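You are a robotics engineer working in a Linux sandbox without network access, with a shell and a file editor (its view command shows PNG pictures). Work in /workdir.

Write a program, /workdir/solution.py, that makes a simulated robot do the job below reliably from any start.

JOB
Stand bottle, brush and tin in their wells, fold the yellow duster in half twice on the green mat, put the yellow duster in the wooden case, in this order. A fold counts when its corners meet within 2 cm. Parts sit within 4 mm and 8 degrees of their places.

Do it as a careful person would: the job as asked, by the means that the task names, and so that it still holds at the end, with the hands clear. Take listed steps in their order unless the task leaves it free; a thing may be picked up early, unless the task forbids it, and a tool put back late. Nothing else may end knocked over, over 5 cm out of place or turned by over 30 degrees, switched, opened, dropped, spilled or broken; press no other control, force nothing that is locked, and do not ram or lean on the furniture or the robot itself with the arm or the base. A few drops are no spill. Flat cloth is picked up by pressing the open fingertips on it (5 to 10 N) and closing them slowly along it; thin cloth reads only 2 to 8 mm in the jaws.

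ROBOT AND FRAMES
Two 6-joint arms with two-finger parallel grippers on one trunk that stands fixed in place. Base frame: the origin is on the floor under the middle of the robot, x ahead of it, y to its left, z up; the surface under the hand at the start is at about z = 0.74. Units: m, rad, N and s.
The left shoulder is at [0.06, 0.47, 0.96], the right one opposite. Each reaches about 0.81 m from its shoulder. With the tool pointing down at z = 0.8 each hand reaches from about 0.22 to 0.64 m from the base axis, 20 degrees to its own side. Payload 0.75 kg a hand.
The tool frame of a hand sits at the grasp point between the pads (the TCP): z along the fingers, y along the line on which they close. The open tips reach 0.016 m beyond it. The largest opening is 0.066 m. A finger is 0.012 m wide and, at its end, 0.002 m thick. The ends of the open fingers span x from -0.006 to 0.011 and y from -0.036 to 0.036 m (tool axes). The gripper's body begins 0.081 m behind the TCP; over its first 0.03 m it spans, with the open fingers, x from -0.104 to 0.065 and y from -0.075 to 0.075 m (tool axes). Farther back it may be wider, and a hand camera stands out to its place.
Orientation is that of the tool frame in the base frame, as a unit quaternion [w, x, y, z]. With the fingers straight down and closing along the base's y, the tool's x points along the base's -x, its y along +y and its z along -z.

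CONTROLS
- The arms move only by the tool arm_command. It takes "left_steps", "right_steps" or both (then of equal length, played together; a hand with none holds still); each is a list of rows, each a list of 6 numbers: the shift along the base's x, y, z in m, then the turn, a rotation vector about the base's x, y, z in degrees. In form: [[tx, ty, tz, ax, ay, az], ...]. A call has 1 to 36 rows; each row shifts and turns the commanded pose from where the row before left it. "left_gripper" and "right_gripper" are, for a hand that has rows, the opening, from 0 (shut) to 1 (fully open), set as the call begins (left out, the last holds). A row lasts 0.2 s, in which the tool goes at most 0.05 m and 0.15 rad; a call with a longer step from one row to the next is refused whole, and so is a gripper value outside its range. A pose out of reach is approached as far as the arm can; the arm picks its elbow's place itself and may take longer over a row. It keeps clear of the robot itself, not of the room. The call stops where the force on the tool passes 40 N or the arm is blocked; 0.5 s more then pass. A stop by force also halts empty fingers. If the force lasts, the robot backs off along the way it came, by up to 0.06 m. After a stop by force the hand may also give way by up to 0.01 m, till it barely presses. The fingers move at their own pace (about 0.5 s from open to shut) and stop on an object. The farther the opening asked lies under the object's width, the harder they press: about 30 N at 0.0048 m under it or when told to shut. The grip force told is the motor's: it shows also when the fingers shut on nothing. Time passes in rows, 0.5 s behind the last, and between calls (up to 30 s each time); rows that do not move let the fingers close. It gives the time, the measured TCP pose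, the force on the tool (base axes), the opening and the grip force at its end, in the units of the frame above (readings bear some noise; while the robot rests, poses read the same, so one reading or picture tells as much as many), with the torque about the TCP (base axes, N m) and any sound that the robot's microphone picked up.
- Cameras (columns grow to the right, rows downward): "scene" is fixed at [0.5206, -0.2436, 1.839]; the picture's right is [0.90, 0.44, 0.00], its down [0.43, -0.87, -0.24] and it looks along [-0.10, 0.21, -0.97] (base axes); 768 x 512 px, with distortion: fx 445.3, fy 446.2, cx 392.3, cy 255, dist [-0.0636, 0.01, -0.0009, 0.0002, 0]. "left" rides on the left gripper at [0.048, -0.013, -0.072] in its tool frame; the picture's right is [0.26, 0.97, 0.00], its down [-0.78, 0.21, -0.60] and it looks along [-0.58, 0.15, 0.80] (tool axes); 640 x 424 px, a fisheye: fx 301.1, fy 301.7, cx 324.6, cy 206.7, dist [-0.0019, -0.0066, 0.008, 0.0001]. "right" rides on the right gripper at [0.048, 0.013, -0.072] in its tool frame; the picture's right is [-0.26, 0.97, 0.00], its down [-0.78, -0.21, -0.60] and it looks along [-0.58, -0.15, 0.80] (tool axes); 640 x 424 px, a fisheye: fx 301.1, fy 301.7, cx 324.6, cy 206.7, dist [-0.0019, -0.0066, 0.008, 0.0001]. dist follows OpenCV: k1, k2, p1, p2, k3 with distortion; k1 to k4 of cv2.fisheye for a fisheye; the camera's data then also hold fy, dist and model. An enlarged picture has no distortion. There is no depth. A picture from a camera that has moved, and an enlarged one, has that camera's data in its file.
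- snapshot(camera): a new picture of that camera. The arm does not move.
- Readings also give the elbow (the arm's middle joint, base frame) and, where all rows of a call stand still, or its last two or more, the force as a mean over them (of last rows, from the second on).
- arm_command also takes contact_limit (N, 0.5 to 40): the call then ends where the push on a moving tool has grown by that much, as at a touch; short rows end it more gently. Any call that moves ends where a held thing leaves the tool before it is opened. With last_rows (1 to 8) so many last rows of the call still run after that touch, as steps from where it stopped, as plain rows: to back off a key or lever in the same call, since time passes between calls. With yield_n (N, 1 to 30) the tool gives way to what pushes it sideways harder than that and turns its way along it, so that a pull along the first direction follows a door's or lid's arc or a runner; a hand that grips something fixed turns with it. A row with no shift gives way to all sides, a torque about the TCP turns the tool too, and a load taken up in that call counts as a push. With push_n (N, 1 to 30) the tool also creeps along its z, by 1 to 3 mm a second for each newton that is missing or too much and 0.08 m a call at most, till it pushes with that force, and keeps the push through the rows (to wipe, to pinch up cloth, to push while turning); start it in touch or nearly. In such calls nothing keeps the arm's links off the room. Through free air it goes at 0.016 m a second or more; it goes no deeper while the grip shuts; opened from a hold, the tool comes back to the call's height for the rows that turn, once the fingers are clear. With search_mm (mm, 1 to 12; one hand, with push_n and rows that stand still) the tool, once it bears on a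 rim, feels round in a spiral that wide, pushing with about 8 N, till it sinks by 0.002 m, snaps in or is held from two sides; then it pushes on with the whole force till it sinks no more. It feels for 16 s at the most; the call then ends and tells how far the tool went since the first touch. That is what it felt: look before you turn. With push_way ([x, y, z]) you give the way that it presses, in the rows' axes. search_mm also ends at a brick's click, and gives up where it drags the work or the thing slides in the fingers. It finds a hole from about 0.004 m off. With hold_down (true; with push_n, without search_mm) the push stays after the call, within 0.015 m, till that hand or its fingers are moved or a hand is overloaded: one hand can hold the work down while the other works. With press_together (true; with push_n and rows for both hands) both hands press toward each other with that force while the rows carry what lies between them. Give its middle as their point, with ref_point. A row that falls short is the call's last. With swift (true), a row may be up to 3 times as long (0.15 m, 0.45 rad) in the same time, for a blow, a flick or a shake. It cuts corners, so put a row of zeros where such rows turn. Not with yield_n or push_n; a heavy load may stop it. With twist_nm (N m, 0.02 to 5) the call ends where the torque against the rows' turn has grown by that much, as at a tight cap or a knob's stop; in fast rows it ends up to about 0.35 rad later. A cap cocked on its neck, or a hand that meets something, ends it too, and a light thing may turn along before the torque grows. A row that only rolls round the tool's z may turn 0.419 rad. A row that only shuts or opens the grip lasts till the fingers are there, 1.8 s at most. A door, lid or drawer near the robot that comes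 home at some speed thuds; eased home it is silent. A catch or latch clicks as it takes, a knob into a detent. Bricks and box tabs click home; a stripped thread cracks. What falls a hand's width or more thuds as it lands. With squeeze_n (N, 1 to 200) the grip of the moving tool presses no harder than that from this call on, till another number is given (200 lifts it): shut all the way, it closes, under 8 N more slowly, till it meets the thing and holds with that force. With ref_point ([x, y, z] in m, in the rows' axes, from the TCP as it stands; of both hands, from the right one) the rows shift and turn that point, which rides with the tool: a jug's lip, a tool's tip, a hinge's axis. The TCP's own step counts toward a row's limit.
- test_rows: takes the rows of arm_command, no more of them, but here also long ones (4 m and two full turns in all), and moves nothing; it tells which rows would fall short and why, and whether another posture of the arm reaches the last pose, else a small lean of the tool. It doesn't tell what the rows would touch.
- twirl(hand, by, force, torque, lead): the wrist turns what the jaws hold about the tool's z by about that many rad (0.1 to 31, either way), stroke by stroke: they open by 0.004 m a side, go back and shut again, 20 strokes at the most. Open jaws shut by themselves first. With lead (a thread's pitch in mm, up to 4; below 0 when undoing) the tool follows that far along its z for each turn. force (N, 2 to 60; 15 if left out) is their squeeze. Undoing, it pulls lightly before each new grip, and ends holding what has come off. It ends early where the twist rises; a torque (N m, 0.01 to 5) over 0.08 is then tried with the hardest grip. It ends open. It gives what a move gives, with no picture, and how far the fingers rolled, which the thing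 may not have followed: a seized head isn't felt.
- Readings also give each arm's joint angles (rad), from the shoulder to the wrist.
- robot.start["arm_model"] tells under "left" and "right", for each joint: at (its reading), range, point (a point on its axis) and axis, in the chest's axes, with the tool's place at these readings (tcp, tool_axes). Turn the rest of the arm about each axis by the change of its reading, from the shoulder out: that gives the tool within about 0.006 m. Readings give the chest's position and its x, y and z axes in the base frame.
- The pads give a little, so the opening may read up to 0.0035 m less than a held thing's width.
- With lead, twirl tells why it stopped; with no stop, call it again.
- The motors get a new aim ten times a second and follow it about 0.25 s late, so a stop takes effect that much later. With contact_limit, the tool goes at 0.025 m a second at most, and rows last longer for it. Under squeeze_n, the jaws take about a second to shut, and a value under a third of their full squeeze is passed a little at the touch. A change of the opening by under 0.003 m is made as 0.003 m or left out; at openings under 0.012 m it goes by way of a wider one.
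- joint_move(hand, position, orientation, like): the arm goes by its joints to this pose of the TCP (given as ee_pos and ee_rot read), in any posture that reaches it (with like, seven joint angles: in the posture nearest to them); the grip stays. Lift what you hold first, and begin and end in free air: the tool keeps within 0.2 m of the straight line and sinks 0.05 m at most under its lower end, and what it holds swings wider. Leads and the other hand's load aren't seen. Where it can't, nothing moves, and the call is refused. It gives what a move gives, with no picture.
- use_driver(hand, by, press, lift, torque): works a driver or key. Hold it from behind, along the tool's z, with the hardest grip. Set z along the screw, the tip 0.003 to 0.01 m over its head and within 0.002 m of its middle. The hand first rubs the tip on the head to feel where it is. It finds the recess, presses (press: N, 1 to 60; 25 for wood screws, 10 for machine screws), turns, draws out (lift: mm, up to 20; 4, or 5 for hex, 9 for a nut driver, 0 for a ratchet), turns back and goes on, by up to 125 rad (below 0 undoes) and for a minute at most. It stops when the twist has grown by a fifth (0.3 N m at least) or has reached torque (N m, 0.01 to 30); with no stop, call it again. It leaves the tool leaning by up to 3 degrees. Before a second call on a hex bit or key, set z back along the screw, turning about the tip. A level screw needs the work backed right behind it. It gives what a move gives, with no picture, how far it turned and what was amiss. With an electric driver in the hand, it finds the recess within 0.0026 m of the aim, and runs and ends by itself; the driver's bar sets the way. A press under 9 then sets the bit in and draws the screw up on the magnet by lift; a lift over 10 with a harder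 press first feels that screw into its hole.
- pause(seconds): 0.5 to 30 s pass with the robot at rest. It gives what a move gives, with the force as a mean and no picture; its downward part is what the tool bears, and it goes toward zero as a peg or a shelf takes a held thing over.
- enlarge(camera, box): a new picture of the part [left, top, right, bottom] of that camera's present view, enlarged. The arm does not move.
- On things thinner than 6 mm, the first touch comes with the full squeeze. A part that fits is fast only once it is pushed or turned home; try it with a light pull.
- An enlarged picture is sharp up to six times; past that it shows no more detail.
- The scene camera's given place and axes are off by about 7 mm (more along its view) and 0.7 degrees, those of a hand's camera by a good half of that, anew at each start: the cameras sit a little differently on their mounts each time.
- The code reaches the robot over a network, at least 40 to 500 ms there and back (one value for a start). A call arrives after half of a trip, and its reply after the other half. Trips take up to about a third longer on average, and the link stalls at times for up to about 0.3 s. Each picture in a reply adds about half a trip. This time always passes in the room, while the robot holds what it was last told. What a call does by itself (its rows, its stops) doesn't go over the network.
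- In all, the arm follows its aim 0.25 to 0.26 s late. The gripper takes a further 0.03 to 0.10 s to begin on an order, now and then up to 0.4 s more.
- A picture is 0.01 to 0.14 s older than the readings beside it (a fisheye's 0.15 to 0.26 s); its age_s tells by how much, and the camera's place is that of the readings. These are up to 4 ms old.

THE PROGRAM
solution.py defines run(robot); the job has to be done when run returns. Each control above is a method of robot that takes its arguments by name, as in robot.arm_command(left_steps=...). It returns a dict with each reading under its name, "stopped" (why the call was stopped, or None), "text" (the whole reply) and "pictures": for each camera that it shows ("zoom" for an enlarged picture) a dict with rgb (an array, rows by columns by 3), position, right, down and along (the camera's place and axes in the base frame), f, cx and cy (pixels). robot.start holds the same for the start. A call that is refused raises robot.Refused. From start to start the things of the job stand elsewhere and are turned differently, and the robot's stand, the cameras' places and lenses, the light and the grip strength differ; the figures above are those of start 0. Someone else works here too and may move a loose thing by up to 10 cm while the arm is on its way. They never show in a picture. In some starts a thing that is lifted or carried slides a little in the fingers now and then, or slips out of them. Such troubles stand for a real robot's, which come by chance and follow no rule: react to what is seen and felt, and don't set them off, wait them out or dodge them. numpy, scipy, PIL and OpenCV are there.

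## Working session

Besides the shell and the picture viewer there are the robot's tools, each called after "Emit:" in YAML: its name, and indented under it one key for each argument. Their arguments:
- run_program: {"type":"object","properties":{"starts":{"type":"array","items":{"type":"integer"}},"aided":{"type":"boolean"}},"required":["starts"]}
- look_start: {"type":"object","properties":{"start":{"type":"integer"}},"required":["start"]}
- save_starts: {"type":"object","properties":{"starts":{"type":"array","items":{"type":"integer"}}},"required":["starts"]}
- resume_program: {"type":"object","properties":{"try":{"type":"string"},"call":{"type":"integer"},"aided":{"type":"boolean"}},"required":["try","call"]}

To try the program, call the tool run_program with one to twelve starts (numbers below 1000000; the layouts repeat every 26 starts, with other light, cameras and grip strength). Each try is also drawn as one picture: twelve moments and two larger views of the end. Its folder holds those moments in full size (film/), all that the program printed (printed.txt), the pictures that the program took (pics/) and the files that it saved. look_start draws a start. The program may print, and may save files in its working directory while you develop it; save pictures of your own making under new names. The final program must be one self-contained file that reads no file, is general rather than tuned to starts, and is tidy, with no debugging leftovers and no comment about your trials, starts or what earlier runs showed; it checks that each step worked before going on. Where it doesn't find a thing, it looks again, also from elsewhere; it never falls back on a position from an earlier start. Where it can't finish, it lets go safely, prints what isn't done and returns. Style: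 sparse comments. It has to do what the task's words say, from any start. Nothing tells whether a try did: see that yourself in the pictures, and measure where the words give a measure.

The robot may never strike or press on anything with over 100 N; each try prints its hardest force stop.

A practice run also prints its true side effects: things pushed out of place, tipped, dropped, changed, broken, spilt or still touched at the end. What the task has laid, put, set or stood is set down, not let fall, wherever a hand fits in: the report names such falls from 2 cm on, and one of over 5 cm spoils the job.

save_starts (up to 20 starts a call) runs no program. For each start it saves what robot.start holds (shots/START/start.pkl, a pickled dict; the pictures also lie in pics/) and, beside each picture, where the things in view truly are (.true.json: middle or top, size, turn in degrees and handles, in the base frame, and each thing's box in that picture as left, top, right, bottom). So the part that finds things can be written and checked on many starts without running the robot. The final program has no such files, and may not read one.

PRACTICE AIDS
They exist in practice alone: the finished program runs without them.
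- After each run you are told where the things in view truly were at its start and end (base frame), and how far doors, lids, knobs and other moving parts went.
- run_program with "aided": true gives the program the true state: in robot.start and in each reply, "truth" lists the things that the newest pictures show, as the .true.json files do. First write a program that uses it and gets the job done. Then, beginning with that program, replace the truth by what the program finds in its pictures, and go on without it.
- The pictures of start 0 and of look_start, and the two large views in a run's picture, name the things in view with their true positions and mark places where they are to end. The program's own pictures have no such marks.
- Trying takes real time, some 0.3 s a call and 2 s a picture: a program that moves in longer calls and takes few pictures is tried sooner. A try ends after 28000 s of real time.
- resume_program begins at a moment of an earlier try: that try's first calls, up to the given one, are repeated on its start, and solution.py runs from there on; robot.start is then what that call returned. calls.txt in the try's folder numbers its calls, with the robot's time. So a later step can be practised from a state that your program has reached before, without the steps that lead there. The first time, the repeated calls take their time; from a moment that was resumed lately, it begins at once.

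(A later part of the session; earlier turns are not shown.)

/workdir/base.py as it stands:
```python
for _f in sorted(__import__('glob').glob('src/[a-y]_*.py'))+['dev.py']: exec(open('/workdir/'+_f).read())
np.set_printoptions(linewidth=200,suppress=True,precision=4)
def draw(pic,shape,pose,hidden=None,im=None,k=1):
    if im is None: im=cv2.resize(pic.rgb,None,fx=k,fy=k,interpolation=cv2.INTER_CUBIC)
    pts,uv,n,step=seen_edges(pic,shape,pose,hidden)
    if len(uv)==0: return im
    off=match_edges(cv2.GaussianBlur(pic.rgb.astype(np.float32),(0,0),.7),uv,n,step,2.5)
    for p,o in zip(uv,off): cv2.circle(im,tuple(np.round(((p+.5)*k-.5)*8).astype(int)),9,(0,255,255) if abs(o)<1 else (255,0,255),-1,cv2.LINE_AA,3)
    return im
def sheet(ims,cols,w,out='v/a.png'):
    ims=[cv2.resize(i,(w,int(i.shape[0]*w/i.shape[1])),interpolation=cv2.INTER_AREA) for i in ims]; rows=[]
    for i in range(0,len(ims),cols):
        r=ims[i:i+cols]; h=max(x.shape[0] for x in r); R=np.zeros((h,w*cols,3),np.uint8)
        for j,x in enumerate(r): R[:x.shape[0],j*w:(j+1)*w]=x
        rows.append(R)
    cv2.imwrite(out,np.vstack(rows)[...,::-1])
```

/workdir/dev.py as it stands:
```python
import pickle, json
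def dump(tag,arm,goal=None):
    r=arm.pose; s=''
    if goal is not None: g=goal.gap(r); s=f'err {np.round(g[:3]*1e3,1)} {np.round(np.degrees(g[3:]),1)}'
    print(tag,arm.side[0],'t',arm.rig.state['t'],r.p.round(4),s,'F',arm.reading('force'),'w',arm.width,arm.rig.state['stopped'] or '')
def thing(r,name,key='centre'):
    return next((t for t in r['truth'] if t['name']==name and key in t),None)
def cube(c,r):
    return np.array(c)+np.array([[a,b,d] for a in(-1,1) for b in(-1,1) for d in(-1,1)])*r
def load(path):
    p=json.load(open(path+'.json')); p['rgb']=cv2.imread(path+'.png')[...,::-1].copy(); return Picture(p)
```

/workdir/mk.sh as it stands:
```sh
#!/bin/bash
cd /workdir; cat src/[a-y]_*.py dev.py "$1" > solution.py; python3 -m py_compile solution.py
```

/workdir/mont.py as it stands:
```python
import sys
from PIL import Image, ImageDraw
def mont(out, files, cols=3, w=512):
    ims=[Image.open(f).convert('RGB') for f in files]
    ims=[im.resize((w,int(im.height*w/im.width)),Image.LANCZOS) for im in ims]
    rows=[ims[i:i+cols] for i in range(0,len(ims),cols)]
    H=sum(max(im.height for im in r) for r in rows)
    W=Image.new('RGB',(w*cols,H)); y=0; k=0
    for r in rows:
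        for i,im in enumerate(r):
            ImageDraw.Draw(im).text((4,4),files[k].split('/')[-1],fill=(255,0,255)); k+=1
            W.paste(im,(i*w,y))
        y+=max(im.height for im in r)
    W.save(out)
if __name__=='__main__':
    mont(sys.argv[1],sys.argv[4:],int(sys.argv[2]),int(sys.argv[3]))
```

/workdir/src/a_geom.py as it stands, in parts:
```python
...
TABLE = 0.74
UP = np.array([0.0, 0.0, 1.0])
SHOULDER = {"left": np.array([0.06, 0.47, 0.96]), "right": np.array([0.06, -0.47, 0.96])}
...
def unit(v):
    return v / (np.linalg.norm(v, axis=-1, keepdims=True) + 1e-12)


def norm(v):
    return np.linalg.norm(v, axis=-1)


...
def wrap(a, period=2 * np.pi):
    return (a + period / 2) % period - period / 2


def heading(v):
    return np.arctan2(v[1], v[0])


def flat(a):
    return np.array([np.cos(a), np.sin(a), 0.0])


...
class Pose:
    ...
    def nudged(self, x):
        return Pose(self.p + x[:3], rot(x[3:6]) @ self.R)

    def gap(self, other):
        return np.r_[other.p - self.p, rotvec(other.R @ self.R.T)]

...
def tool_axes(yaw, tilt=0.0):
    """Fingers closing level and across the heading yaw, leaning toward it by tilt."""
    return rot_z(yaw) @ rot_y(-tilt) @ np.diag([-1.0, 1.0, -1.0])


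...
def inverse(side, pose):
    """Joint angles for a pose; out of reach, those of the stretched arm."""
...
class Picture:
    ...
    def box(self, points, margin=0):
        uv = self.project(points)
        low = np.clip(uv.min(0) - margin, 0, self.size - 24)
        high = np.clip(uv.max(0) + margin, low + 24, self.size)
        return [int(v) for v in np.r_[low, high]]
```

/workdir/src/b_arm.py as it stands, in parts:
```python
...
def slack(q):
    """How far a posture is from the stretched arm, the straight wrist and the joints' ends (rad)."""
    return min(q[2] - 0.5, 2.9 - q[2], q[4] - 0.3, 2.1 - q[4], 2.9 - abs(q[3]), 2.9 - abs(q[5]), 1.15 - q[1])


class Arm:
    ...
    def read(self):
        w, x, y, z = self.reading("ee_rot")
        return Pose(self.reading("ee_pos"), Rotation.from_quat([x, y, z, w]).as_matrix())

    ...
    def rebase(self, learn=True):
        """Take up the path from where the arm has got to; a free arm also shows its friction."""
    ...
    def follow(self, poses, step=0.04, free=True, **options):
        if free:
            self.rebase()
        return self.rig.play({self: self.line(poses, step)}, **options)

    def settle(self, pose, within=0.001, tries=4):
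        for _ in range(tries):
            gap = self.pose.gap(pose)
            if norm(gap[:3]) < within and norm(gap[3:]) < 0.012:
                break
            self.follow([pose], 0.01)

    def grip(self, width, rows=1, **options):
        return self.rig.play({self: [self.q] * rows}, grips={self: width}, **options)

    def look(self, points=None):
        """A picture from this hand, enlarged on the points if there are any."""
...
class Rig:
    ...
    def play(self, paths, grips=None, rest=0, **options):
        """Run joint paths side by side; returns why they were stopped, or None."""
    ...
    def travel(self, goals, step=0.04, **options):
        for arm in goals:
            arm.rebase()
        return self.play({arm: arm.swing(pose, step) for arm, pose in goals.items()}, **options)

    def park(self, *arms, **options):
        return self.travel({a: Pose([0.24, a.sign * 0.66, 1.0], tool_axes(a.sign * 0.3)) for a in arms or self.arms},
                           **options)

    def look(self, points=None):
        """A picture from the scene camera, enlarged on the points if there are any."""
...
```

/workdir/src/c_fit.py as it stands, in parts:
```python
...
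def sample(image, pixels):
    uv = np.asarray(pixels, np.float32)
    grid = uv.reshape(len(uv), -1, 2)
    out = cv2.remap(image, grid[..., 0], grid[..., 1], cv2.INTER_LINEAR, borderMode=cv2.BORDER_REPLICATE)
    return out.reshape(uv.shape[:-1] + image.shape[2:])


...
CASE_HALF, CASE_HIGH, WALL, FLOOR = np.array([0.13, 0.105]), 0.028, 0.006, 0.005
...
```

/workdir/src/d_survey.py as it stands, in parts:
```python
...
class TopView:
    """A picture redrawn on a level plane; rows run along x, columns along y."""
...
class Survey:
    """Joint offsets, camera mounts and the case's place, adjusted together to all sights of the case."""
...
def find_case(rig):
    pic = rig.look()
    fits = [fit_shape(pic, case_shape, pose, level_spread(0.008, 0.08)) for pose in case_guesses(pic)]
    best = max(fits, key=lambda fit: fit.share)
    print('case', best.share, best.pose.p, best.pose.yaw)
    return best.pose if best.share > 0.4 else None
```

View /workdir/start0/pics/000_scene.png

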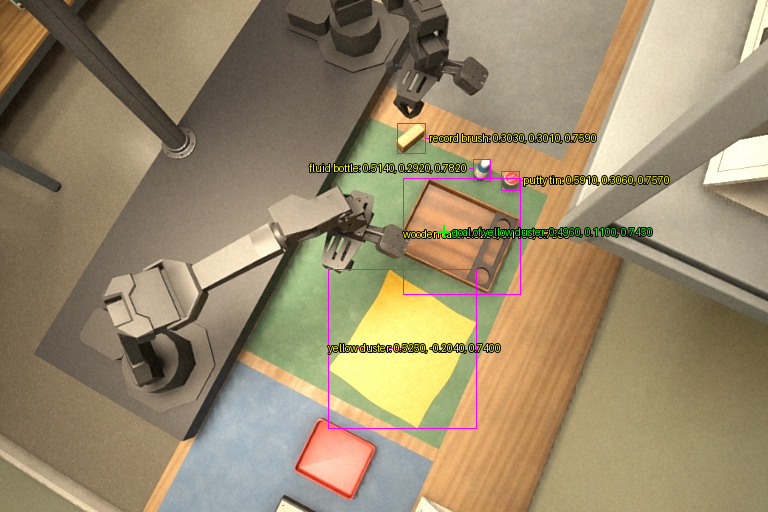

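```bash
cd /workdir && ls shots/0 shots/0/pics && python3 -c "
import json
t=json.load(open('shots/0/pics/000_scene.true.json')) if __import__('os').path.exists('shots/0/pics/000_scene.true.json') else None
for x in (t if isinstance(t,list) else t.get('things',t)): print(json.dumps(x)[:700])
"; ls runs/008_start3 runs/008_start3/pics; cat runs/008_start3/printed.txt | head -60
```

```text
shots/0:
pics
start.pkl

shots/0/pics:
000_left.json
000_left.png
000_left.true.json
000_right.json
000_right.png
000_right.true.json
000_scene.json
000_scene.png
000_scene.true.json
{"name": "fluid bottle", "centre": [0.514, 0.292, 0.782], "size": [0.032, 0.032, 0.084], "yaw": -84.0, "tilt": 0, "foot_top_z": [0.74, 0.824], "box": [473, 159, 490, 181]}
{"name": "record brush", "centre": [0.303, 0.301, 0.759], "size": [0.08, 0.03, 0.038], "yaw": 68.0, "tilt": 0, "foot_top_z": [0.74, 0.778], "box": [397, 123, 425, 153]}
{"name": "putty tin", "centre": [0.591, 0.306, 0.757], "size": [0.04, 0.04, 0.034], "yaw": -131.0, "tilt": 0, "foot_top_z": [0.74, 0.774], "box": [501, 171, 519, 190]}
{"name": "yellow duster", "centre": [0.525, -0.204, 0.74], "corners": [[0.382, -0.331, 0.741], [0.634, -0.359, 0.741], [0.659, -0.071, 0.743], [0.407, -0.043, 0.741]], "top_z": 0.743, "own_corners": [[0.407, -0.043, 0.741], [0.382, -0.331, 0.741], [0.634, -0.359, 0.741], [0.659, -0.071, 0.743]], "lies_open": 1.0, "box": [328, 269, 476, 428]}
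{"name": "green mat", "top": [0.435, -0.03, 0.74], "size": [0.7, 0.53], "yaw": 90.0}
{"name": "wooden case", "top": [0.496, 0.11, 0.745], "size": [0.196, 0.188], "yaw": -90.0}
{"name": "wooden case", "centre": [0.525, 0.11, 0.755], "size": [0.21, 0.26, 0.03], "yaw": -90.0, "tilt": 0, "foot_top_z": [0.74, 0.77], "box": [403, 178, 520, 294]}
runs/008_start3:
calls.txt
film
film.png
pics
printed.txt
solution.py
sweep.pkl

runs/008_start3/pics:
000_left.json
000_left.png
000_right.json
000_right.png
000_scene.json
000_scene.png
003_scene.json
003_scene.png
004_zoom.json
004_zoom.png
007_right.json
007_right.png
009_right.json
009_right.png
011_right.json
011_right.png
014_right.json
014_right.png
016_right.json
016_right.png
020_left.json
020_left.png
023_left.json
023_left.png
026_left.json
026_left.png
028_left.json
028_left.png
031_left.json
031_left.png
037_left.json
037_left.png
039_left.json
039_left.png
041_left.json
041_left.png
044_left.json
044_left.png
046_left.json
046_left.png
053_right.json
053_right.png
055_right.json
055_right.png
057_right.json
057_right.png
060_right.json
060_right.png
062_right.json
062_right.png
case 0.8878143133462283 [0.52702015 0.16420838 0.74      ] 0.01102744880376692
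sight right 0.92 475
sight right 0.94 495
sight right 0.97 521
sight right 0.97 519
sight right 0.98 486
sight left 0.88 241
sight left 0.9 465
sight left 0.94 501
sight left 0.95 460
sight left 0.87 411
[-23.1   6.  -10.9  58.  -10.4 -13.7] [-4.7  0.8 -1.1  8.  -2.7  1.7]
[-14.5   0.3  -3.1  43.9  -5.7  18. ] [ 2.5 -2.1 -1.2 -5.6 -0.6 -3. ]
case [529.1 160.9 740. ] -0.2389843900171317 scene [  2.9  -1.1  -3.8   1.9  -2.9 -16.1] chi 0.8046014261447039
[0.6 0.1 0.5] [ 0.6 -1.1 -0.3] [-1.1  0.1 -0.9] [-0.5  0.9 -0.4]
[ -4.7   1.6 -11.3] [-0.3 -0.  -0.8] [0.9 0.2 1.4] [ 0.2 -1.5  1.8]
[0.5 0.6 0.8] [-0.2  0.9 -2.4] [-0.4  0.7 -2.9] [1.3 0.5 1.8]
[0.8 1.  0.7] [-1.   1.5 -3.4] [ 0.2 -0.1  2.7] [-0.  -0.5  1.8]
[-1.9  0.3 -3.1] [ 0.7 -0.2  0.5] [-0.2 -0.1 -0.2] [-0.6 -2.   0.7]
[-1.1 -1.8  1.1] [-0.5  0.9 -2.3] [0.2 1.2 1. ] [ 0.8 -0.5  0.4]
[ 1.6 -2.6  2. ] [ 0.   0.3 -0. ] [-0.6  0.7 -1. ] [-0.7  0.3 -1.1]
[ 0.  -0.3  0.4] [-1.1 -0.4  0.3] [ 0.4  0.4 -0.3] [ 0.1  0.5 -0.5]
```

```bash
cd /workdir && cat > t14.py <<'E'
exec(open('base.py').read())
for s in range(26):
    t=json.load(open(f'shots/{s}/pics/000_scene.true.json')); t=t if isinstance(t,list) else t['things']
    r={'truth':t}
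    d=thing(r,'yellow duster'); c=thing(r,'wooden case')
    if not d: print(s,'none'); continue
    k=np.array(d['own_corners'])[:,:2]
    P=[thing(r,n) for n in ('fluid bottle','record brush','putty tin')]
    print(s,c and c['centre'][:2],' '.join(f'({x:.2f},{y:.2f})' for x,y in k),'L',norm(k-[.06,.47]).round(2),'R',norm(k-[.06,-.47]).round(2),'|',' '.join(f"({p['centre'][0]:.2f},{p['centre'][1]:.2f})" if p else '-' for p in P), P[1] and P[1]['yaw'])
E
python3 t14.py; sed -n 1,12p runs/007_start0/calls.txt | cut -c1-400
```

```text
0 [0.525, 0.11] (0.41,-0.04) (0.38,-0.33) (0.63,-0.36) (0.66,-0.07) L [0.62 0.86 1.01 0.81] R [0.55 0.35 0.58 0.72] | (0.51,0.29) (0.30,0.30) (0.59,0.31) 68.0
1 [0.525, 0.11] (0.38,-0.10) (0.41,-0.39) (0.66,-0.36) (0.63,-0.08) L [0.65 0.92 1.03 0.79] R [0.49 0.36 0.61 0.69] | (0.63,0.31) (0.31,0.30) (0.46,0.30) 137.0
2 None (0.38,0.00) (0.47,-0.27) (0.72,-0.20) (0.63,0.08) L [0.57 0.85 0.94 0.69] R [0.57 0.46 0.71 0.79] | (0.62,0.41) (0.52,0.41) (0.31,0.38) -2.0
3 None (0.37,-0.02) (0.36,-0.31) (0.61,-0.32) (0.62,-0.04) L [0.58 0.84 0.97 0.76] R [0.55 0.34 0.57 0.71] | (0.60,0.37) (0.69,0.35) (0.31,0.31) 141.0
4 [0.525, 0.11] (0.38,-0.09) (0.46,-0.36) (0.71,-0.30) (0.63,-0.02) L [0.64 0.93 1.   0.75] R [0.5  0.42 0.67 0.72] | (0.69,0.30) (0.47,0.32) (0.35,0.30) 152.0
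5 [0.525, 0.11] (0.40,-0.10) (0.48,-0.37) (0.72,-0.31) (0.65,-0.03) L [0.66 0.94 1.03 0.77] R [0.51 0.43 0.68 0.73] | (0.70,0.24) (0.22,0.20) (0.56,0.28) -72.0
6 None (0.49,-0.15) (0.39,-0.42) (0.62,-0.51) (0.72,-0.24) L [0.75 0.95 1.13 0.97] R [0.53 0.33 0.56 0.7 ] | (0.39,0.06) (0.54,0.22) (0.29,0.17) 1.0
7 [0.525, 0.11] (0.42,-0.03) (0.36,-0.31) (0.60,-0.38) (0.67,-0.09) L [0.62 0.84 1.   0.83] R [0.57 0.34 0.55 0.72] | (0.60,0.26) (0.43,0.31) (0.57,0.32) -35.0
8 [0.525, 0.21] (0.34,-0.01) (0.41,-0.29) (0.66,-0.23) (0.58,0.05) L [0.55 0.83 0.92 0.67] R [0.54 0.39 0.64 0.74] | (0.70,0.26) (0.58,0.41) (0.47,0.43) -168.0
9 [0.525, 0.11] (0.37,-0.12) (0.41,-0.40) (0.67,-0.36) (0.62,-0.08) L [0.66 0.94 1.03 0.78] R [0.47 0.36 0.61 0.68] | (0.64,0.26) (0.51,0.29) (0.32,0.16) 8.0
10 [0.525, 0.21] (0.44,0.06) (0.40,-0.22) (0.65,-0.26) (0.69,0.02) L [0.56 0.77 0.94 0.77] R [0.65 0.42 0.63 0.8 ] | (0.64,0.43) (0.48,0.42) (0.57,0.39) 15.0
11 [0.525, 0.06] (0.38,-0.08) (0.31,-0.36) (0.56,-0.43) (0.63,-0.15) L [0.64 0.87 1.03 0.84] R [0.5  0.27 0.5  0.65] | (0.49,0.27) (0.58,0.25) (0.40,0.24) -162.0
12 [0.525, 0.11] (0.38,-0.04) (0.33,-0.33) (0.58,-0.38) (0.63,-0.09) L [0.61 0.84 0.99 0.8 ] R [0.53 0.31 0.53 0.68] | (0.65,0.26) (0.48,0.30) (0.28,0.19) 175.0
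13 [0.525, 0.16] (0.37,-0.02) (0.37,-0.31) (0.62,-0.31) (0.62,-0.02) L [0.58 0.84 0.96 0.74] R [0.55 0.35 0.58 0.72] | (0.66,0.30) (0.47,0.37) (0.35,0.29) -27.0
14 [0.525, 0.06] (0.34,-0.11) (0.33,-0.40) (0.58,-0.42) (0.59,-0.13) L [0.65 0.91 1.03 0.8 ] R [0.46 0.27 0.52 0.63] | (0.56,0.27) (0.32,0.13) (0.41,0.21) -114.0
15 [0.525, 0.11] (0.31,-0.12) (0.39,-0.39) (0.63,-0.33) (0.55,-0.05) L [0.63 0.92 0.98 0.72] R [0.43 0.33 0.59 0.65] | (0.66,0.28) (0.48,0.31) (0.34,0.22) 45.0
16 [0.525, 0.11] (0.41,-0.05) (0.39,-0.34) (0.65,-0.35) (0.66,-0.07) L [0.62 0.87 1.01 0.81] R [0.55 0.36 0.6  0.72] | (0.30,0.29) (0.62,0.30) (0.32,0.18) -163.0
17 [0.525, 0.06] (0.36,-0.09) (0.37,-0.38) (0.62,-0.38) (0.61,-0.09) L [0.64 0.91 1.02 0.78] R [0.48 0.32 0.57 0.67] | (0.44,0.23) (0.56,0.28) (0.28,0.10) -19.0
18 [0.525, 0.06] (0.34,-0.07) (0.36,-0.36) (0.62,-0.35) (0.60,-0.06) L [0.61 0.88 0.99 0.75] R [0.49 0.33 0.57 0.68] | (0.68,0.21) (0.58,0.24) (0.29,0.10) 87.0
19 [0.525, 0.06] (0.38,-0.08) (0.33,-0.37) (0.58,-0.41) (0.63,-0.13) L [0.64 0.88 1.03 0.83] R [0.5  0.29 0.52 0.66] | (0.70,0.21) (0.53,0.24) (0.28,0.20) 25.0
20 [0.525, 0.11] (0.37,-0.09) (0.47,-0.36) (0.71,-0.28) (0.62,-0.01) L [0.64 0.93 1.   0.74] R [0.5  0.42 0.67 0.72] | (0.48,0.26) (0.62,0.29) (0.31,0.20) 131.0
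21 [0.525, 0.11] (0.45,-0.01) (0.40,-0.30) (0.65,-0.35) (0.70,-0.06) L [0.62 0.84 1.01 0.83] R [0.6  0.38 0.6  0.76] | (0.60,0.29) (0.47,0.27) (0.31,0.21) 14.0
22 [0.525, 0.16] (0.43,0.02) (0.40,-0.27) (0.66,-0.30) (0.69,-0.01) L [0.59 0.82 0.98 0.79] R [0.62 0.4  0.62 0.77] | (0.70,0.24) (0.37,0.36) (0.46,0.34) 133.0
23 [0.575, 0.21] (0.42,0.03) (0.45,-0.26) (0.70,-0.24) (0.67,0.05) L [0.57 0.82 0.96 0.74] R [0.62 0.44 0.68 0.8 ] | (0.69,0.40) (0.60,0.39) (0.38,0.31) 67.0
24 [0.525, 0.01] (0.42,-0.14) (0.38,-0.43) (0.63,-0.48) (0.67,-0.19) L [0.71 0.96 1.1  0.9 ] R [0.49 0.32 0.57 0.67] | (0.46,0.17) (0.29,0.10) (0.57,0.23) 39.0
25 [0.525, 0.11] (0.38,-0.12) (0.42,-0.41) (0.67,-0.38) (0.63,-0.10) L [0.67 0.95 1.05 0.81] R [0.47 0.36 0.61 0.68] | (0.53,0.26) (0.62,0.28) (0.34,0.20) -165.0
1 2.6 s arm_command
2 3.9 s arm_command
3 5.0 s arm_command
4 6.0 s arm_command
5 7.0 s arm_command
6 8.0 s arm_command
7 9.0 s arm_command
8 10.1 s arm_command
9 11.1 s arm_command
10 12.1 s arm_command
11 13.2 s arm_command
12 14.2 s arm_command
```

```bash
cd /workdir && cat > t15.py <<'E'
exec(open('base.py').read())
ims=[]
for s in range(26):
    pic=load(f'shots/{s}/pics/000_scene')
    v=TopView(pic,[.15,-.6],[.8,.5],TABLE,.003)
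    ims.append(v.rgb[::-1,::-1])
sheet(ims,5,366)
E
python3 t15.py
```

```text
(no output)
```

View /workdir/v/a.png

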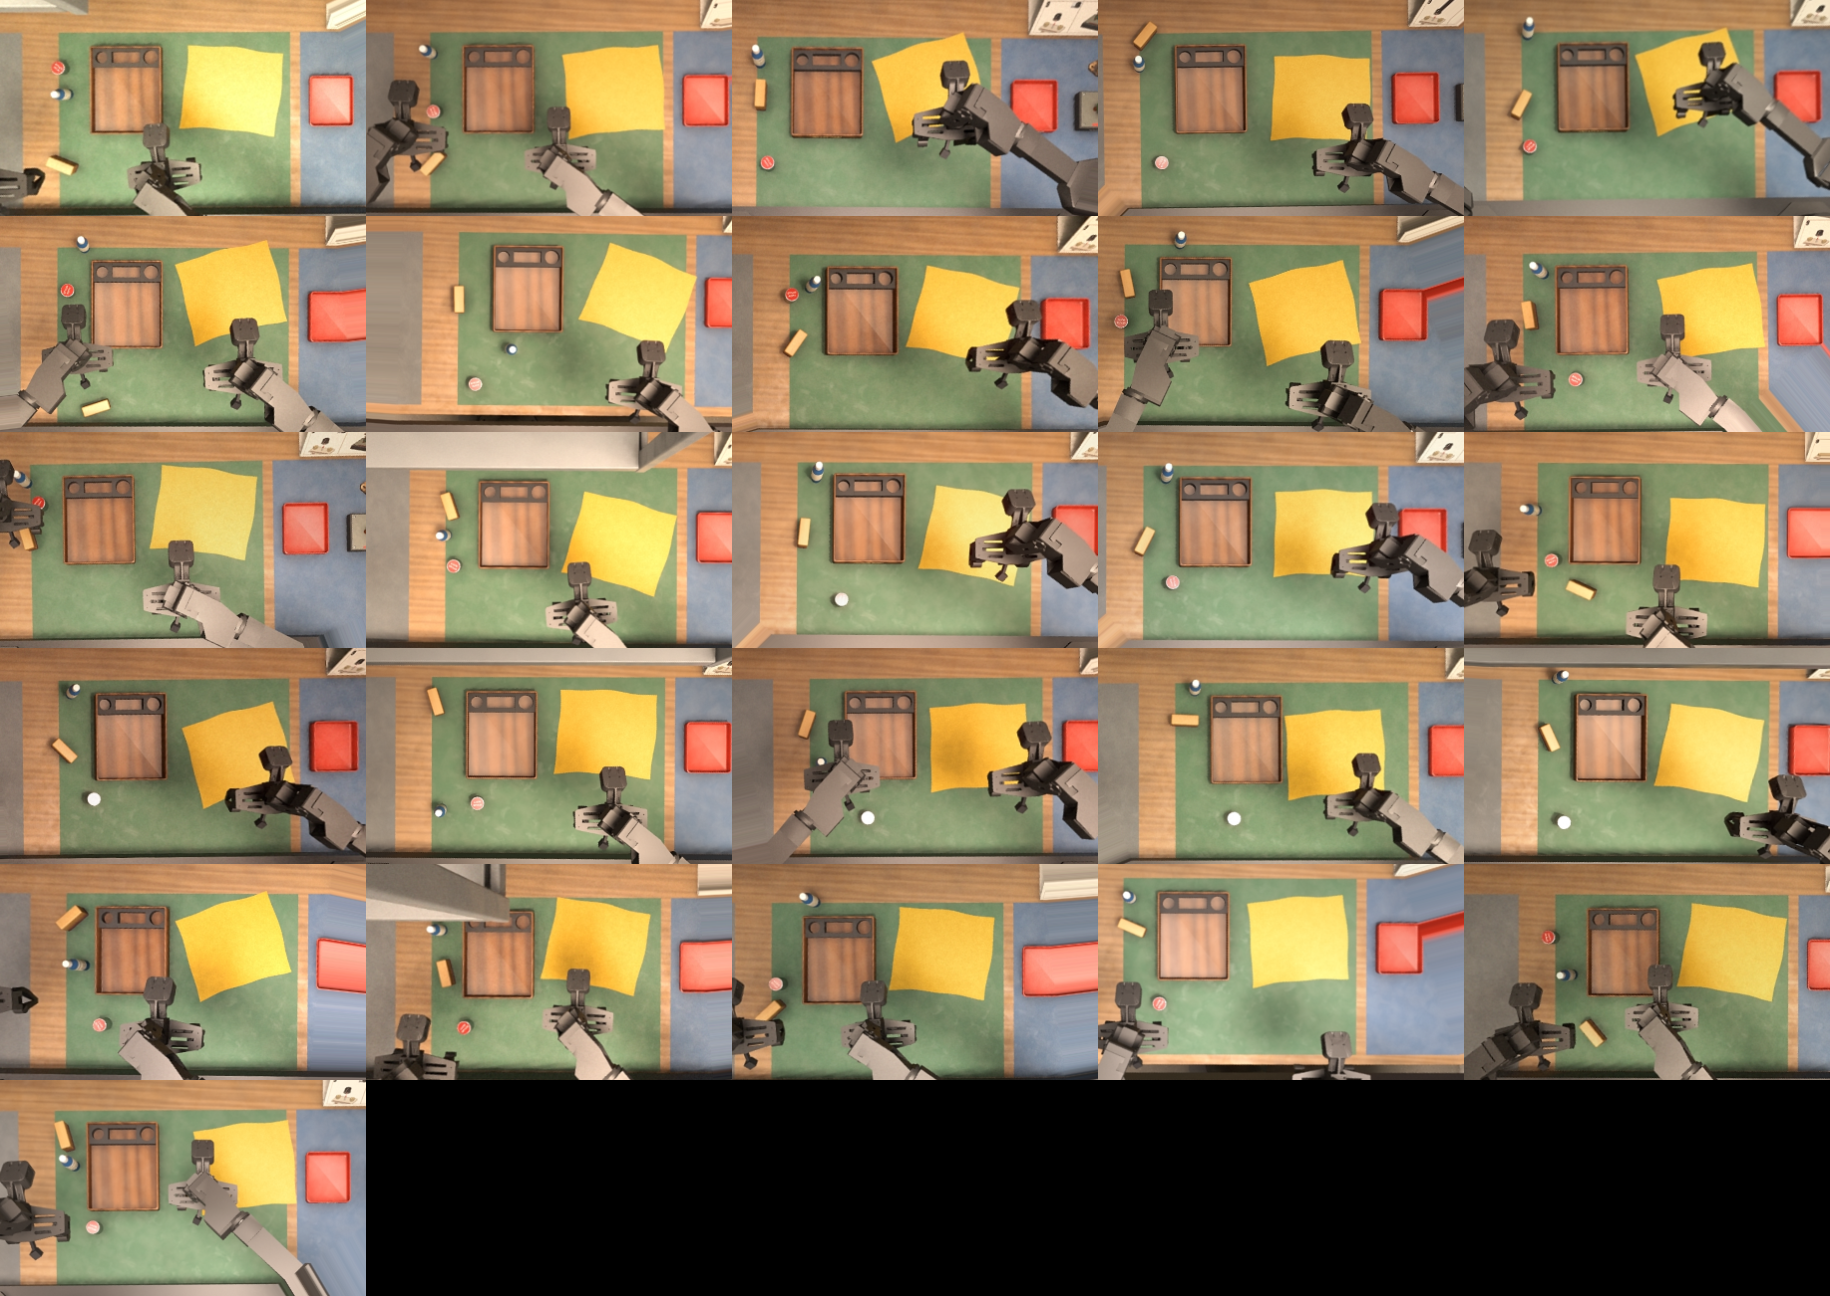

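```bash
cd /workdir && cat > t15.py <<'E'
exec(open('base.py').read())
ims=[]
def yellow(rgb):
    r,g,b=cv2.GaussianBlur(rgb.astype(np.float32),(0,0),0.8).transpose(2,0,1)
    return np.minimum(r,g)-b-0.7*np.abs(r-g)
for s in range(26):
    pic=load(f'shots/{s}/pics/000_scene')
    v=TopView(pic,[.15,-.6],[.8,.5],TABLE,.003)
    y=yellow(v.rgb)
    top=np.percentile(y,95)
    m=cv2.erode((y>top*.6).astype(np.uint8),np.ones((5,5)))>0
    o=cv2.dilate((y>top*.6).astype(np.uint8),np.ones((5,5)))==0
    print(s,np.percentile(y[m],[1,10,50,90]).round(),np.percentile(y[o],[50,90,99,99.9]).round())
    ims.append(cv2.applyColorMap(np.clip(y*1.7,0,255).astype(np.uint8),cv2.COLORMAP_JET)[::-1,::-1,::-1])
sheet(ims,6,260)
E
python3 t15.py
```

```text
0 [ 88. 101. 111. 114.] [13. 22. 42. 52.]
1 [74. 83. 92. 98.] [ 5. 20. 32. 40.]
2 [71. 81. 87. 92.] [ 5. 12. 29. 37.]
3 [65. 73. 76. 79.] [ 6. 14. 26. 36.]
4 [72. 80. 88. 90.] [ 3. 14. 30. 40.]
5 [ 75.  88.  96. 101.] [ 8. 19. 33. 44.]
6 [ 98. 101. 107. 110.] [ 8. 26. 40. 50.]
7 [ 66.  84.  95. 101.] [ 7. 21. 33. 43.]
8 [70. 81. 84. 90.] [ 6. 15. 28. 39.]
9 [ 79.  94. 103. 110.] [ 5. 17. 30. 40.]
10 [78. 81. 83. 84.] [ 7. 18. 32. 41.]
11 [ 90. 110. 118. 121.] [ 8. 22. 38. 62.]
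12 [69. 74. 84. 86.] [ 8. 22. 38. 46.]
13 [74. 77. 87. 92.] [ 3. 12. 31. 42.]
14 [ 72.  80.  95. 100.] [ 8. 22. 36. 46.]
15 [58. 64. 69. 72.] [ 3. 18. 27. 35.]
16 [ 70.  81.  96. 105.] [ 7. 20. 33. 45.]
17 [60. 62. 75. 91.] [ 2. 16. 27. 37.]
18 [ 71.  77.  94. 101.] [ 9. 15. 35. 44.]
19 [72. 81. 90. 92.] [ 8. 16. 37. 45.]
20 [ 72.  86. 115. 128.] [ 3. 10. 29. 40.]
21 [ 66.  73.  93. 105.] [ 6. 18. 32. 43.]
22 [67. 79. 86. 91.] [ 3. 11. 26. 37.]
23 [ 93.  96.  99. 103.] [ 0. 10. 33. 48.]
24 [68. 79. 85. 90.] [ 7. 13. 32. 44.]
25 [84. 91. 96. 97.] [ 2. 11. 30. 39.]
```

View /workdir/v/a.png

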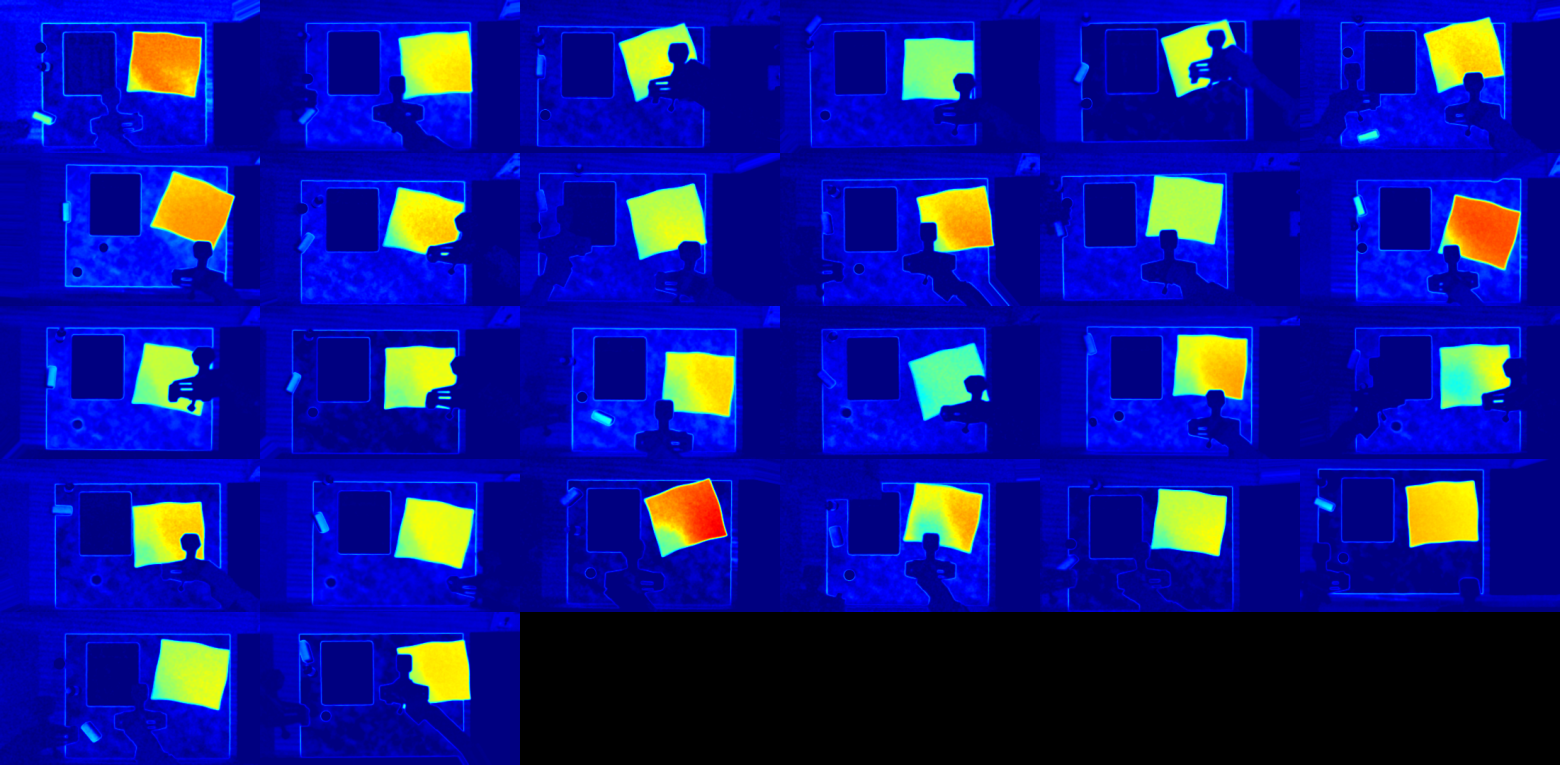

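```bash
cd /workdir && sed -i "/print('sight'/d; /print('case'/d" src/d_survey.py && cat > cl.py <<'E'
TIP=np.array([0.005,0,0.016])
def yellowness(rgb):
    r,g,b=cv2.GaussianBlur(rgb.astype(np.float32),(0,0),1.0).transpose(2,0,1)
    return np.minimum(r,g)-b-0.7*np.abs(r-g)
def outline(pic,z=TABLE+.001):
    v=TopView(pic,[.15,-.65],[.85,.45],z,.001)
    y=sample(yellowness(pic.rgb),v.pixels)*v.seen
    m=(y>max(40,.55*np.percentile(y[y>45],60))).astype(np.uint8)
    m=cv2.morphologyEx(m,cv2.MORPH_OPEN,np.ones((3,3)))
    c=max(cv2.findContours(m,cv2.RETR_EXTERNAL,cv2.CHAIN_APPROX_NONE)[0],key=cv2.contourArea)[:,0]
    return np.c_[v.low+c[:,::-1]*v.cell,np.full(len(c),TABLE)]
def quad(c,yaw=None):
    if yaw is None: yaw=wrap(np.radians(cv2.minAreaRect(c[:,:2].astype(np.float32))[2]),np.pi/2)
    return np.array([c[(c@flat(yaw+np.radians(a))).argmax()] for a in (135,-135,-45,45)])
def tip_pose(p,yaw,tilt):
    R=tool_axes(yaw,tilt); return Pose(p-R@TIP,R)
def reach_pose(arm,p,yaw=None,least=0.0):
    if yaw is None: yaw=heading(p-SHOULDER[arm.side])
    for tilt in np.arange(least,0.8,0.03):
        P=tip_pose(p,yaw,tilt)
        if slack(inverse(arm.side,P))>0.08: return P
    print('out of reach',arm.side,p); return P
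def both(rig,paths,step=.03,**kw):
    n=len(next(iter(paths.values()))); out={a:[] for a in paths}; last={a:a.aim for a in paths}
    for i in range(n):
        gaps={a:last[a].gap(paths[a][i]) for a in paths}
        k=int(max(max(norm(g[:3])/step,norm(g[3:])/.1) for g in gaps.values()))+1
        for a in paths:
            out[a]+=[inverse(a.side,last[a].nudged(gaps[a]*(j+1)/k)) for j in range(k)]; last[a]=paths[a][i]
    s=rig.play(out,**kw)
    if s: print('STOP',s)
    return s
def pinch(rig,arm,P,opening=.03,force=6,verbose=False):
    arm.follow([P+UP*.04,P+UP*.012],grips={arm:opening}); arm.settle(P+UP*.012,.0015,2)
    arm.follow([P+UP*.003],.004); dump('near',arm,P)
    rig.play({arm:[arm.q]*6},push_n=force,push_way=[0,0,-1]); dump('push',arm,P)
    if verbose: print(rig.state['text'][:700])
    rig.play({arm:[arm.q]*8},grips={arm:0},push_n=force,push_way=[0,0,-1],squeeze_n=30); dump('shut',arm,P)
    if verbose: print(rig.state['text'][:700])
def zs(rig,c,r,tag=''):
    x=rig.robot.enlarge(camera='scene',box=rig.overview.box(cube(c,r))); t=thing(x,'yellow duster')
    if t:
        k=np.array(t['own_corners'])
        print(tag,'corners',(k*1e3).round().astype(int).tolist(),t['top_z'],t.get('lies_open'))
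    pic=Picture(x['pictures']['zoom']); pic.pose=rig.overview.pose; return pic
E
cat > e3.py <<'E'
def run(robot):
    np.set_printoptions(precision=3,suppress=True,linewidth=200)
    rig=Rig(robot); rig.park(); L,R=rig.arms
    sv=Survey(rig,find_case(rig)); sv.run()
    A,B,C,D=k=quad(outline(zs(rig,[.5,-.15,TABLE],[.3,.35,0],'start'))); print(k)
    ins=.018
    pa=A+unit(unit(B-A)+unit(D-A))*ins; pb=B+unit(unit(A-B)+unit(C-B))*ins
    PL=reach_pose(L,pa,heading(pa-A)); PR=reach_pose(R,pb,heading(pb-B))
    rig.travel({L:PL+UP*.08,R:PR+UP*.08})
    pinch(rig,L,PL,verbose=True); pinch(rig,R,PR)
    zs(rig,(A+B)/2,[.1,.2,.02],'pinched')
    both(rig,{L:[PL+UP*.04],R:[PR+UP*.04]},.01); dump('lift',L,PL+UP*.04); dump('lift',R,PR+UP*.04)
    L.look(); R.look()
    w=norm(pa-pb)/2; n=norm(D-A)-ins*.7
    c=max(-.145,sv.case.p[1]-.32); xf=.385
    def at(x,z): return {L:reach_pose(L,np.array([x,c+w,TABLE+z]),-.8),R:reach_pose(R,np.array([x,c-w,TABLE+z]),.8)}
    def go(pts,step=.03):
        P=[at(*p) for p in pts]; L.rebase(); R.rebase(); both(rig,{a:[p[a] for p in P] for a in (L,R)},step)
    go([(.42,n+.02)]); zs(rig,[.4,c,.85],[.2,.25,.1],'hang')
    go([(xf+.03,n),(xf-n/2-.005,n/2-.01)],.02); pic=zs(rig,[.35,c,.78],[.15,.22,.04],'draped')
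    go([(xf-n/2+.02,n/2-.015),(xf-.06,.07),(xf-.012,.02)],.015); zs(rig,[.35,c,.78],[.15,.22,.04],'over'); L.look(); R.look()
    go([(xf-.012,.008)],.01)
    rig.play({L:[L.q]*3,R:[R.q]*3},grips={L:.03,R:.03}); go([(xf-.012,.08)],.015); rig.park()
    A,B,C,D=k=quad(outline(zs(rig,[.33,c,TABLE],[.12,.2,0],'fold1'))); print(k)
    e=(B+C)/2; f=(A+D)/2; d=unit(f-e); yaw=heading(d)-np.pi/2
    P=tip_pose(e+d*.018,yaw,0); rig.travel({R:P+UP*.08}); pinch(rig,R,P)
    n=norm(f-e)-.03
    arc=[P+d*n/2*(1-np.cos(t))+UP*(.012+n/2*.8*np.sin(t)) for t in np.linspace(.3,np.pi,13)]
    R.follow(arc[:3],.015,free=False); R.look(); zs(rig,[.33,c,.78],[.12,.2,.04],'arc')
    R.follow(arc[3:10],.015); R.look(); zs(rig,[.33,c,.78],[.12,.2,.04],'arc')
    R.follow(arc[10:],.015); R.look()
    R.grip(.03,3); R.follow([arc[-1]+UP*.08],.015); rig.park()
    A,B,C,D=k=quad(outline(zs(rig,[.33,c+.07,TABLE],[.12,.13,0],'fold2'))); print(k)
    e=(A+D)/2; f=(B+C)/2; d=unit(f-e); yaw=heading(d)+np.pi/2
    P=tip_pose(e+d*.02,yaw,0); rig.travel({L:P+UP*.08}); pinch(rig,L,P)
    L.follow([P+UP*.04,P+UP*.17],.015,free=False); L.look(); zs(rig,[.35,c+.1,.82],[.12,.13,.08],'carry')
    g=sv.case@[-.029,0,FLOOR]
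    L.follow([tip_pose(g+[0,-.07,.16],0,0),tip_pose(g+[0,-.06,.125],0,0),tip_pose(g+[0,.055,.015],0,0)],.02); L.look()
    L.grip(.03,3); L.follow([L.aim+UP*.1],.015); rig.park(); zs(rig,g,[.15,.15,0],'case')
E
cat cl.py e3.py > /tmp/e.py && ./mk.sh /tmp/e.py
```

```text
(no output)
```

Emit:
run_program:
  starts: [13]
  aided: true

```text
start 13: the program ran to its end; ended at 213 s after 90 calls; force stops 1, the hardest at 47 N; side effects: none; picture: runs/009_start13/film.png
truly, at the start (base frame, m): fluid bottle middle [0.661, 0.303, 0.782], turned -94.0 degrees; record brush middle [0.467, 0.367, 0.759], turned -27.0 degrees; putty tin middle [0.346, 0.286, 0.757], turned -169.0 degrees; yellow duster middle [0.499, -0.167, 0.74], its own corners [[0.367, -0.018, 0.741], [0.369, -0.307, 0.741], [0.622, -0.31, 0.741], [0.62, -0.021, 0.743]], 100% lying open; green mat top [0.435, 0.02, 0.74], turned 90.0 degrees; wooden case top [0.496, 0.16, 0.745], turned -90.0 degrees; wooden case middle [0.525, 0.16, 0.755], turned -90.0 degrees
truly, at the end (base frame, m): fluid bottle middle [0.661, 0.303, 0.782], turned -94.0 degrees; record brush middle [0.467, 0.367, 0.759], turned -27.0 degrees; putty tin middle [0.346, 0.286, 0.757], turned -169.0 degrees; yellow duster middle [0.503, 0.147, 0.76], its own corners [[0.422, 0.125, 0.75], [0.487, 0.089, 0.75], [0.527, 0.061, 0.746], [0.447, 0.117, 0.752]], 26% lying open; green mat top [0.435, 0.02, 0.74], turned 90.0 degrees; wooden case top [0.496, 0.16, 0.745], turned -90.0 degrees; switch spacer middle [0.475, -0.682, 0.807], turned -90.0 degrees; switch spacer middle [0.475, -0.618, 0.807], turned -90.0 degrees; green wafer middle [0.475, -0.65, 0.795], turned -90.0 degrees; switch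 spacer middle [0.475, -0.618, 0.783], turned -90.0 degrees; selector base middle [0.475, -0.65, 0.8], turned -90.0 degrees; new wafer middle [0.45, -0.845, 0.765], turned -90.0 degrees; scrap tray middle [0.49, -0.45, 0.752], turned -90.0 degrees; scale plate middle [0.545, -0.845, 0.764], turned -90.0 degrees; parking board middle [0.55, -0.845, 0.751], turned -90.0 degrees
[0.9, 0.6, 3.6] w 0.03 
push r t 88.1 [ 0.388 -0.287  0.757] err [1.  0.1 1.1] [ 0.1 -0.3 -0.1] F [2.5, -0.4, 13.5] w 0.03 
shut r t 95.5 [ 0.387 -0.285  0.757] err [-0.3  1.6  1.2] [ 0.3 -0.2 -0.1] F [1.2, 1.7, 10.0] w 0.0023 
pinched corners [[368, -20, 747], [367, -301, 740], [601, -312, 741], [608, -23, 743]] 0.755 0.93
STOP stopped in row 4 (right hand): the held thing left the tool; the commanded pose is now the measured one
lift l t 98.2 [ 0.384 -0.029  0.782] err [ -0.8   0.8 -14.7] [ 0.   0.3 -0.1] F [-2.5, 5.2, -0.5] w 0.0019 stopped in row 4 (right hand): the held thing left the tool; the commanded pose is now the measured one
lift r t 98.2 [ 0.388 -0.285  0.786] err [  0.5   1.5 -10.3] [0.1 0.2 0. ] F [-0.6, 0.3, 0.3] w 0.0 stopped in row 4 (right hand): the held thing left the tool; the commanded pose is now the measured one
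hang corners [[406, -9, 1014], [383, -46, 772], [518, -153, 741], [429, 41, 822]] 1.021 0.18
draped corners [[241, 9, 852], [388, -14, 741], [514, -151, 746], [351, -28, 743]] 0.852 0.34
over corners [[356, -3, 777], [388, -14, 741], [514, -151, 744], [351, -28, 741]] 0.792 0.28
fold1 corners [[361, 6, 741], [389, -14, 741], [515, -149, 744], [348, -35, 740]] 0.791 0.3
[[ 0.361  0.004  0.74 ]
 [ 0.35  -0.094  0.74 ]
 [ 0.517 -0.148  0.74 ]
 [ 0.471  0.001  0.74 ]]
near r t 136.1 [ 0.435 -0.102  0.758] err [-0.4  0.5  1.9] [-0.1 -0.3 -0.4] F [-4.0, -4.2, 6.1] w 0.0298 
push r t 138.3 [ 0.437 -0.101  0.758] err [0.7 1.4 1.7] [ 0.2 -0.5 -0.4] F [-7.6, -7.0, 9.1] w 0.0296 
shut r t 145.6 [ 0.436 -0.099  0.758] err [0.6 3.6 1.6] [ 0.4 -0.6 -0.2] F [-7.2, -6.2, 9.8] w 0.0025 
arc corners [[363, 6, 741], [392, -15, 741], [468, -163, 741], [348, -34, 740]] 0.787 0.28
arc corners [[362, 9, 741], [391, -14, 740], [425, -64, 741], [348, -34, 740]] 0.804 0.19
fold2 corners [[362, 9, 741], [391, -14, 741], [420, -71, 741], [348, -34, 741]] 0.788 0.21
[[ 0.324 -0.02   0.74 ]
 [ 0.329 -0.079  0.74 ]
 [ 0.472 -0.048  0.74 ]
 [ 0.445  0.018  0.74 ]]
near l t 183.8 [ 0.396 -0.021  0.765] err [ 1.3 -1.7  8.9] [-0.7 -0.5 -0.2] F [1.8, -3.8, 3.1] w 0.0298 
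push l t 186.0 [ 0.396 -0.022  0.759] err [ 2.  -2.6  2.6] [-1.1 -0.8 -0.2] F [3.6, -5.6, 13.3] w 0.0296 
shut l t 193.4 [ 0.397 -0.022  0.76 ] err [ 2.7 -2.7  3.6] [-1.2 -0.8 -0.2] F [1.2, -0.3, 8.9] w 0.0073 
carry corners [[306, -12, 773], [411, -40, 747], [444, -70, 741], [388, -52, 743]] 0.89 0.16
case corners [[422, 125, 750], [487, 89, 750], [527, 61, 746], [447, 117, 752]] 0.79 0.26
```

```bash
cd /workdir && head -40 runs/009_start13/printed.txt | cut -c1-400; ls runs/009_start13/pics/*.png | tail -24; python3 mont.py v/a.png 4 450 $(ls runs/009_start13/pics/*.png | tail -20)
```

```text
start corners [[367, -18, 741], [369, -307, 741], [622, -310, 741], [620, -21, 743]] 0.743 1.0
[[ 0.37  -0.015  0.74 ]
 [ 0.371 -0.303  0.74 ]
 [ 0.625 -0.307  0.74 ]
 [ 0.624 -0.02   0.74 ]]
near l t 74.8 [ 0.385 -0.031  0.76 ] err [ 0.3 -0.7  3.4] [-0.1 -0.  -0. ] F [1.8, -2.7, 1.5] w 0.03 
push l t 76.9 [ 0.387 -0.032  0.758] err [ 1.9 -2.2  1.6] [-0.6 -0.5  0.1] F [-5.3, 8.1, 11.0] w 0.03 
t: 76.9
left_ee_pos: [0.3808, -0.0364, 0.7573]
left_ee_rot: [0.073, 0.412, 0.908, -0.009]
left_force: [-5.3, 8.1, 11.0]
left_mean force: [-2.6, 4.29, 7.31]
left_wrist_torque: [0.09, 0.05, -0.02]
left_grip_width: 0.03
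left_grip_force: 0.0
left_joint angles: [1.028, 1.059, 0.0, 0.85, -0.075, 1.105, 0.206]
left_elbow: [0.2099, 0.221, 1.0549]
right_ee_pos: [0.3982, -0.2815, 0.8409]
right_ee_rot: [0.006, -0.385, 0.923, 0.004]
right_force: [-2.6, -1.0, 2.2]
right_mean force: [-3.04, -1.65, 1.9]
right_wrist_torque: [-0.13, 0.16, 0.01]
right_grip_width: 0.0659
right_grip_force: 0.1
right_joint angles: [0.506, 0.314, 0.0, 1.925, 0.007, 0.89, -0.291]
right_elbow: [0.1908, -0.398, 1.2268]
left joints a
shut l t 80.3 [ 0.387 -0.033  0.758] err [ 2.3 -3.1  1.4] [-0.9 -0.5  0.1] F [6.6, -12.3, 8.4] w 0.0019 
t: 80.3
left_ee_pos: [0.3812, -0.0373, 0.757]
left_ee_rot: [0.074, 0.412, 0.908, -0.011]
left_force: [6.6, -12.3, 8.4]
left_mean force: [3.11, -6.32, 11.08]
left_wrist_torque: [0.17, 0.13, 0.02]
left_grip_width: 0.0019
left_grip_force: 32.2
left_joint angles: [1.028, 1.059, 0.0, 0.85, -0.075, 1.098, 0.206]
left_elbow: [0.2099, 0.221, 1.0549]
right_ee_pos: [0.3982, -0.2815, 0.8409]
right_ee_rot: [0.006, -0.385, 0.923, 0.004]
runs/009_start13/pics/024_left.png
runs/009_start13/pics/026_left.png
runs/009_start13/pics/029_left.png
runs/009_start13/pics/031_left.png
runs/009_start13/pics/034_zoom.png
runs/009_start13/pics/053_zoom.png
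runs/009_start13/pics/055_left.png
runs/009_start13/pics/056_right.png
runs/009_start13/pics/059_zoom.png
runs/009_start13/pics/061_zoom.png
runs/009_start13/pics/064_zoom.png
runs/009_start13/pics/065_left.png
runs/009_start13/pics/066_right.png
runs/009_start13/pics/073_zoom.png
runs/009_start13/pics/083_right.png
runs/009_start13/pics/084_zoom.png
runs/009_start13/pics/086_right.png
runs/009_start13/pics/087_zoom.png
runs/009_start13/pics/090_right.png
runs/009_start13/pics/095_zoom.png
runs/009_start13/pics/106_left.png
runs/009_start13/pics/107_zoom.png
runs/009_start13/pics/109_left.png
runs/009_start13/pics/114_zoom.png
```

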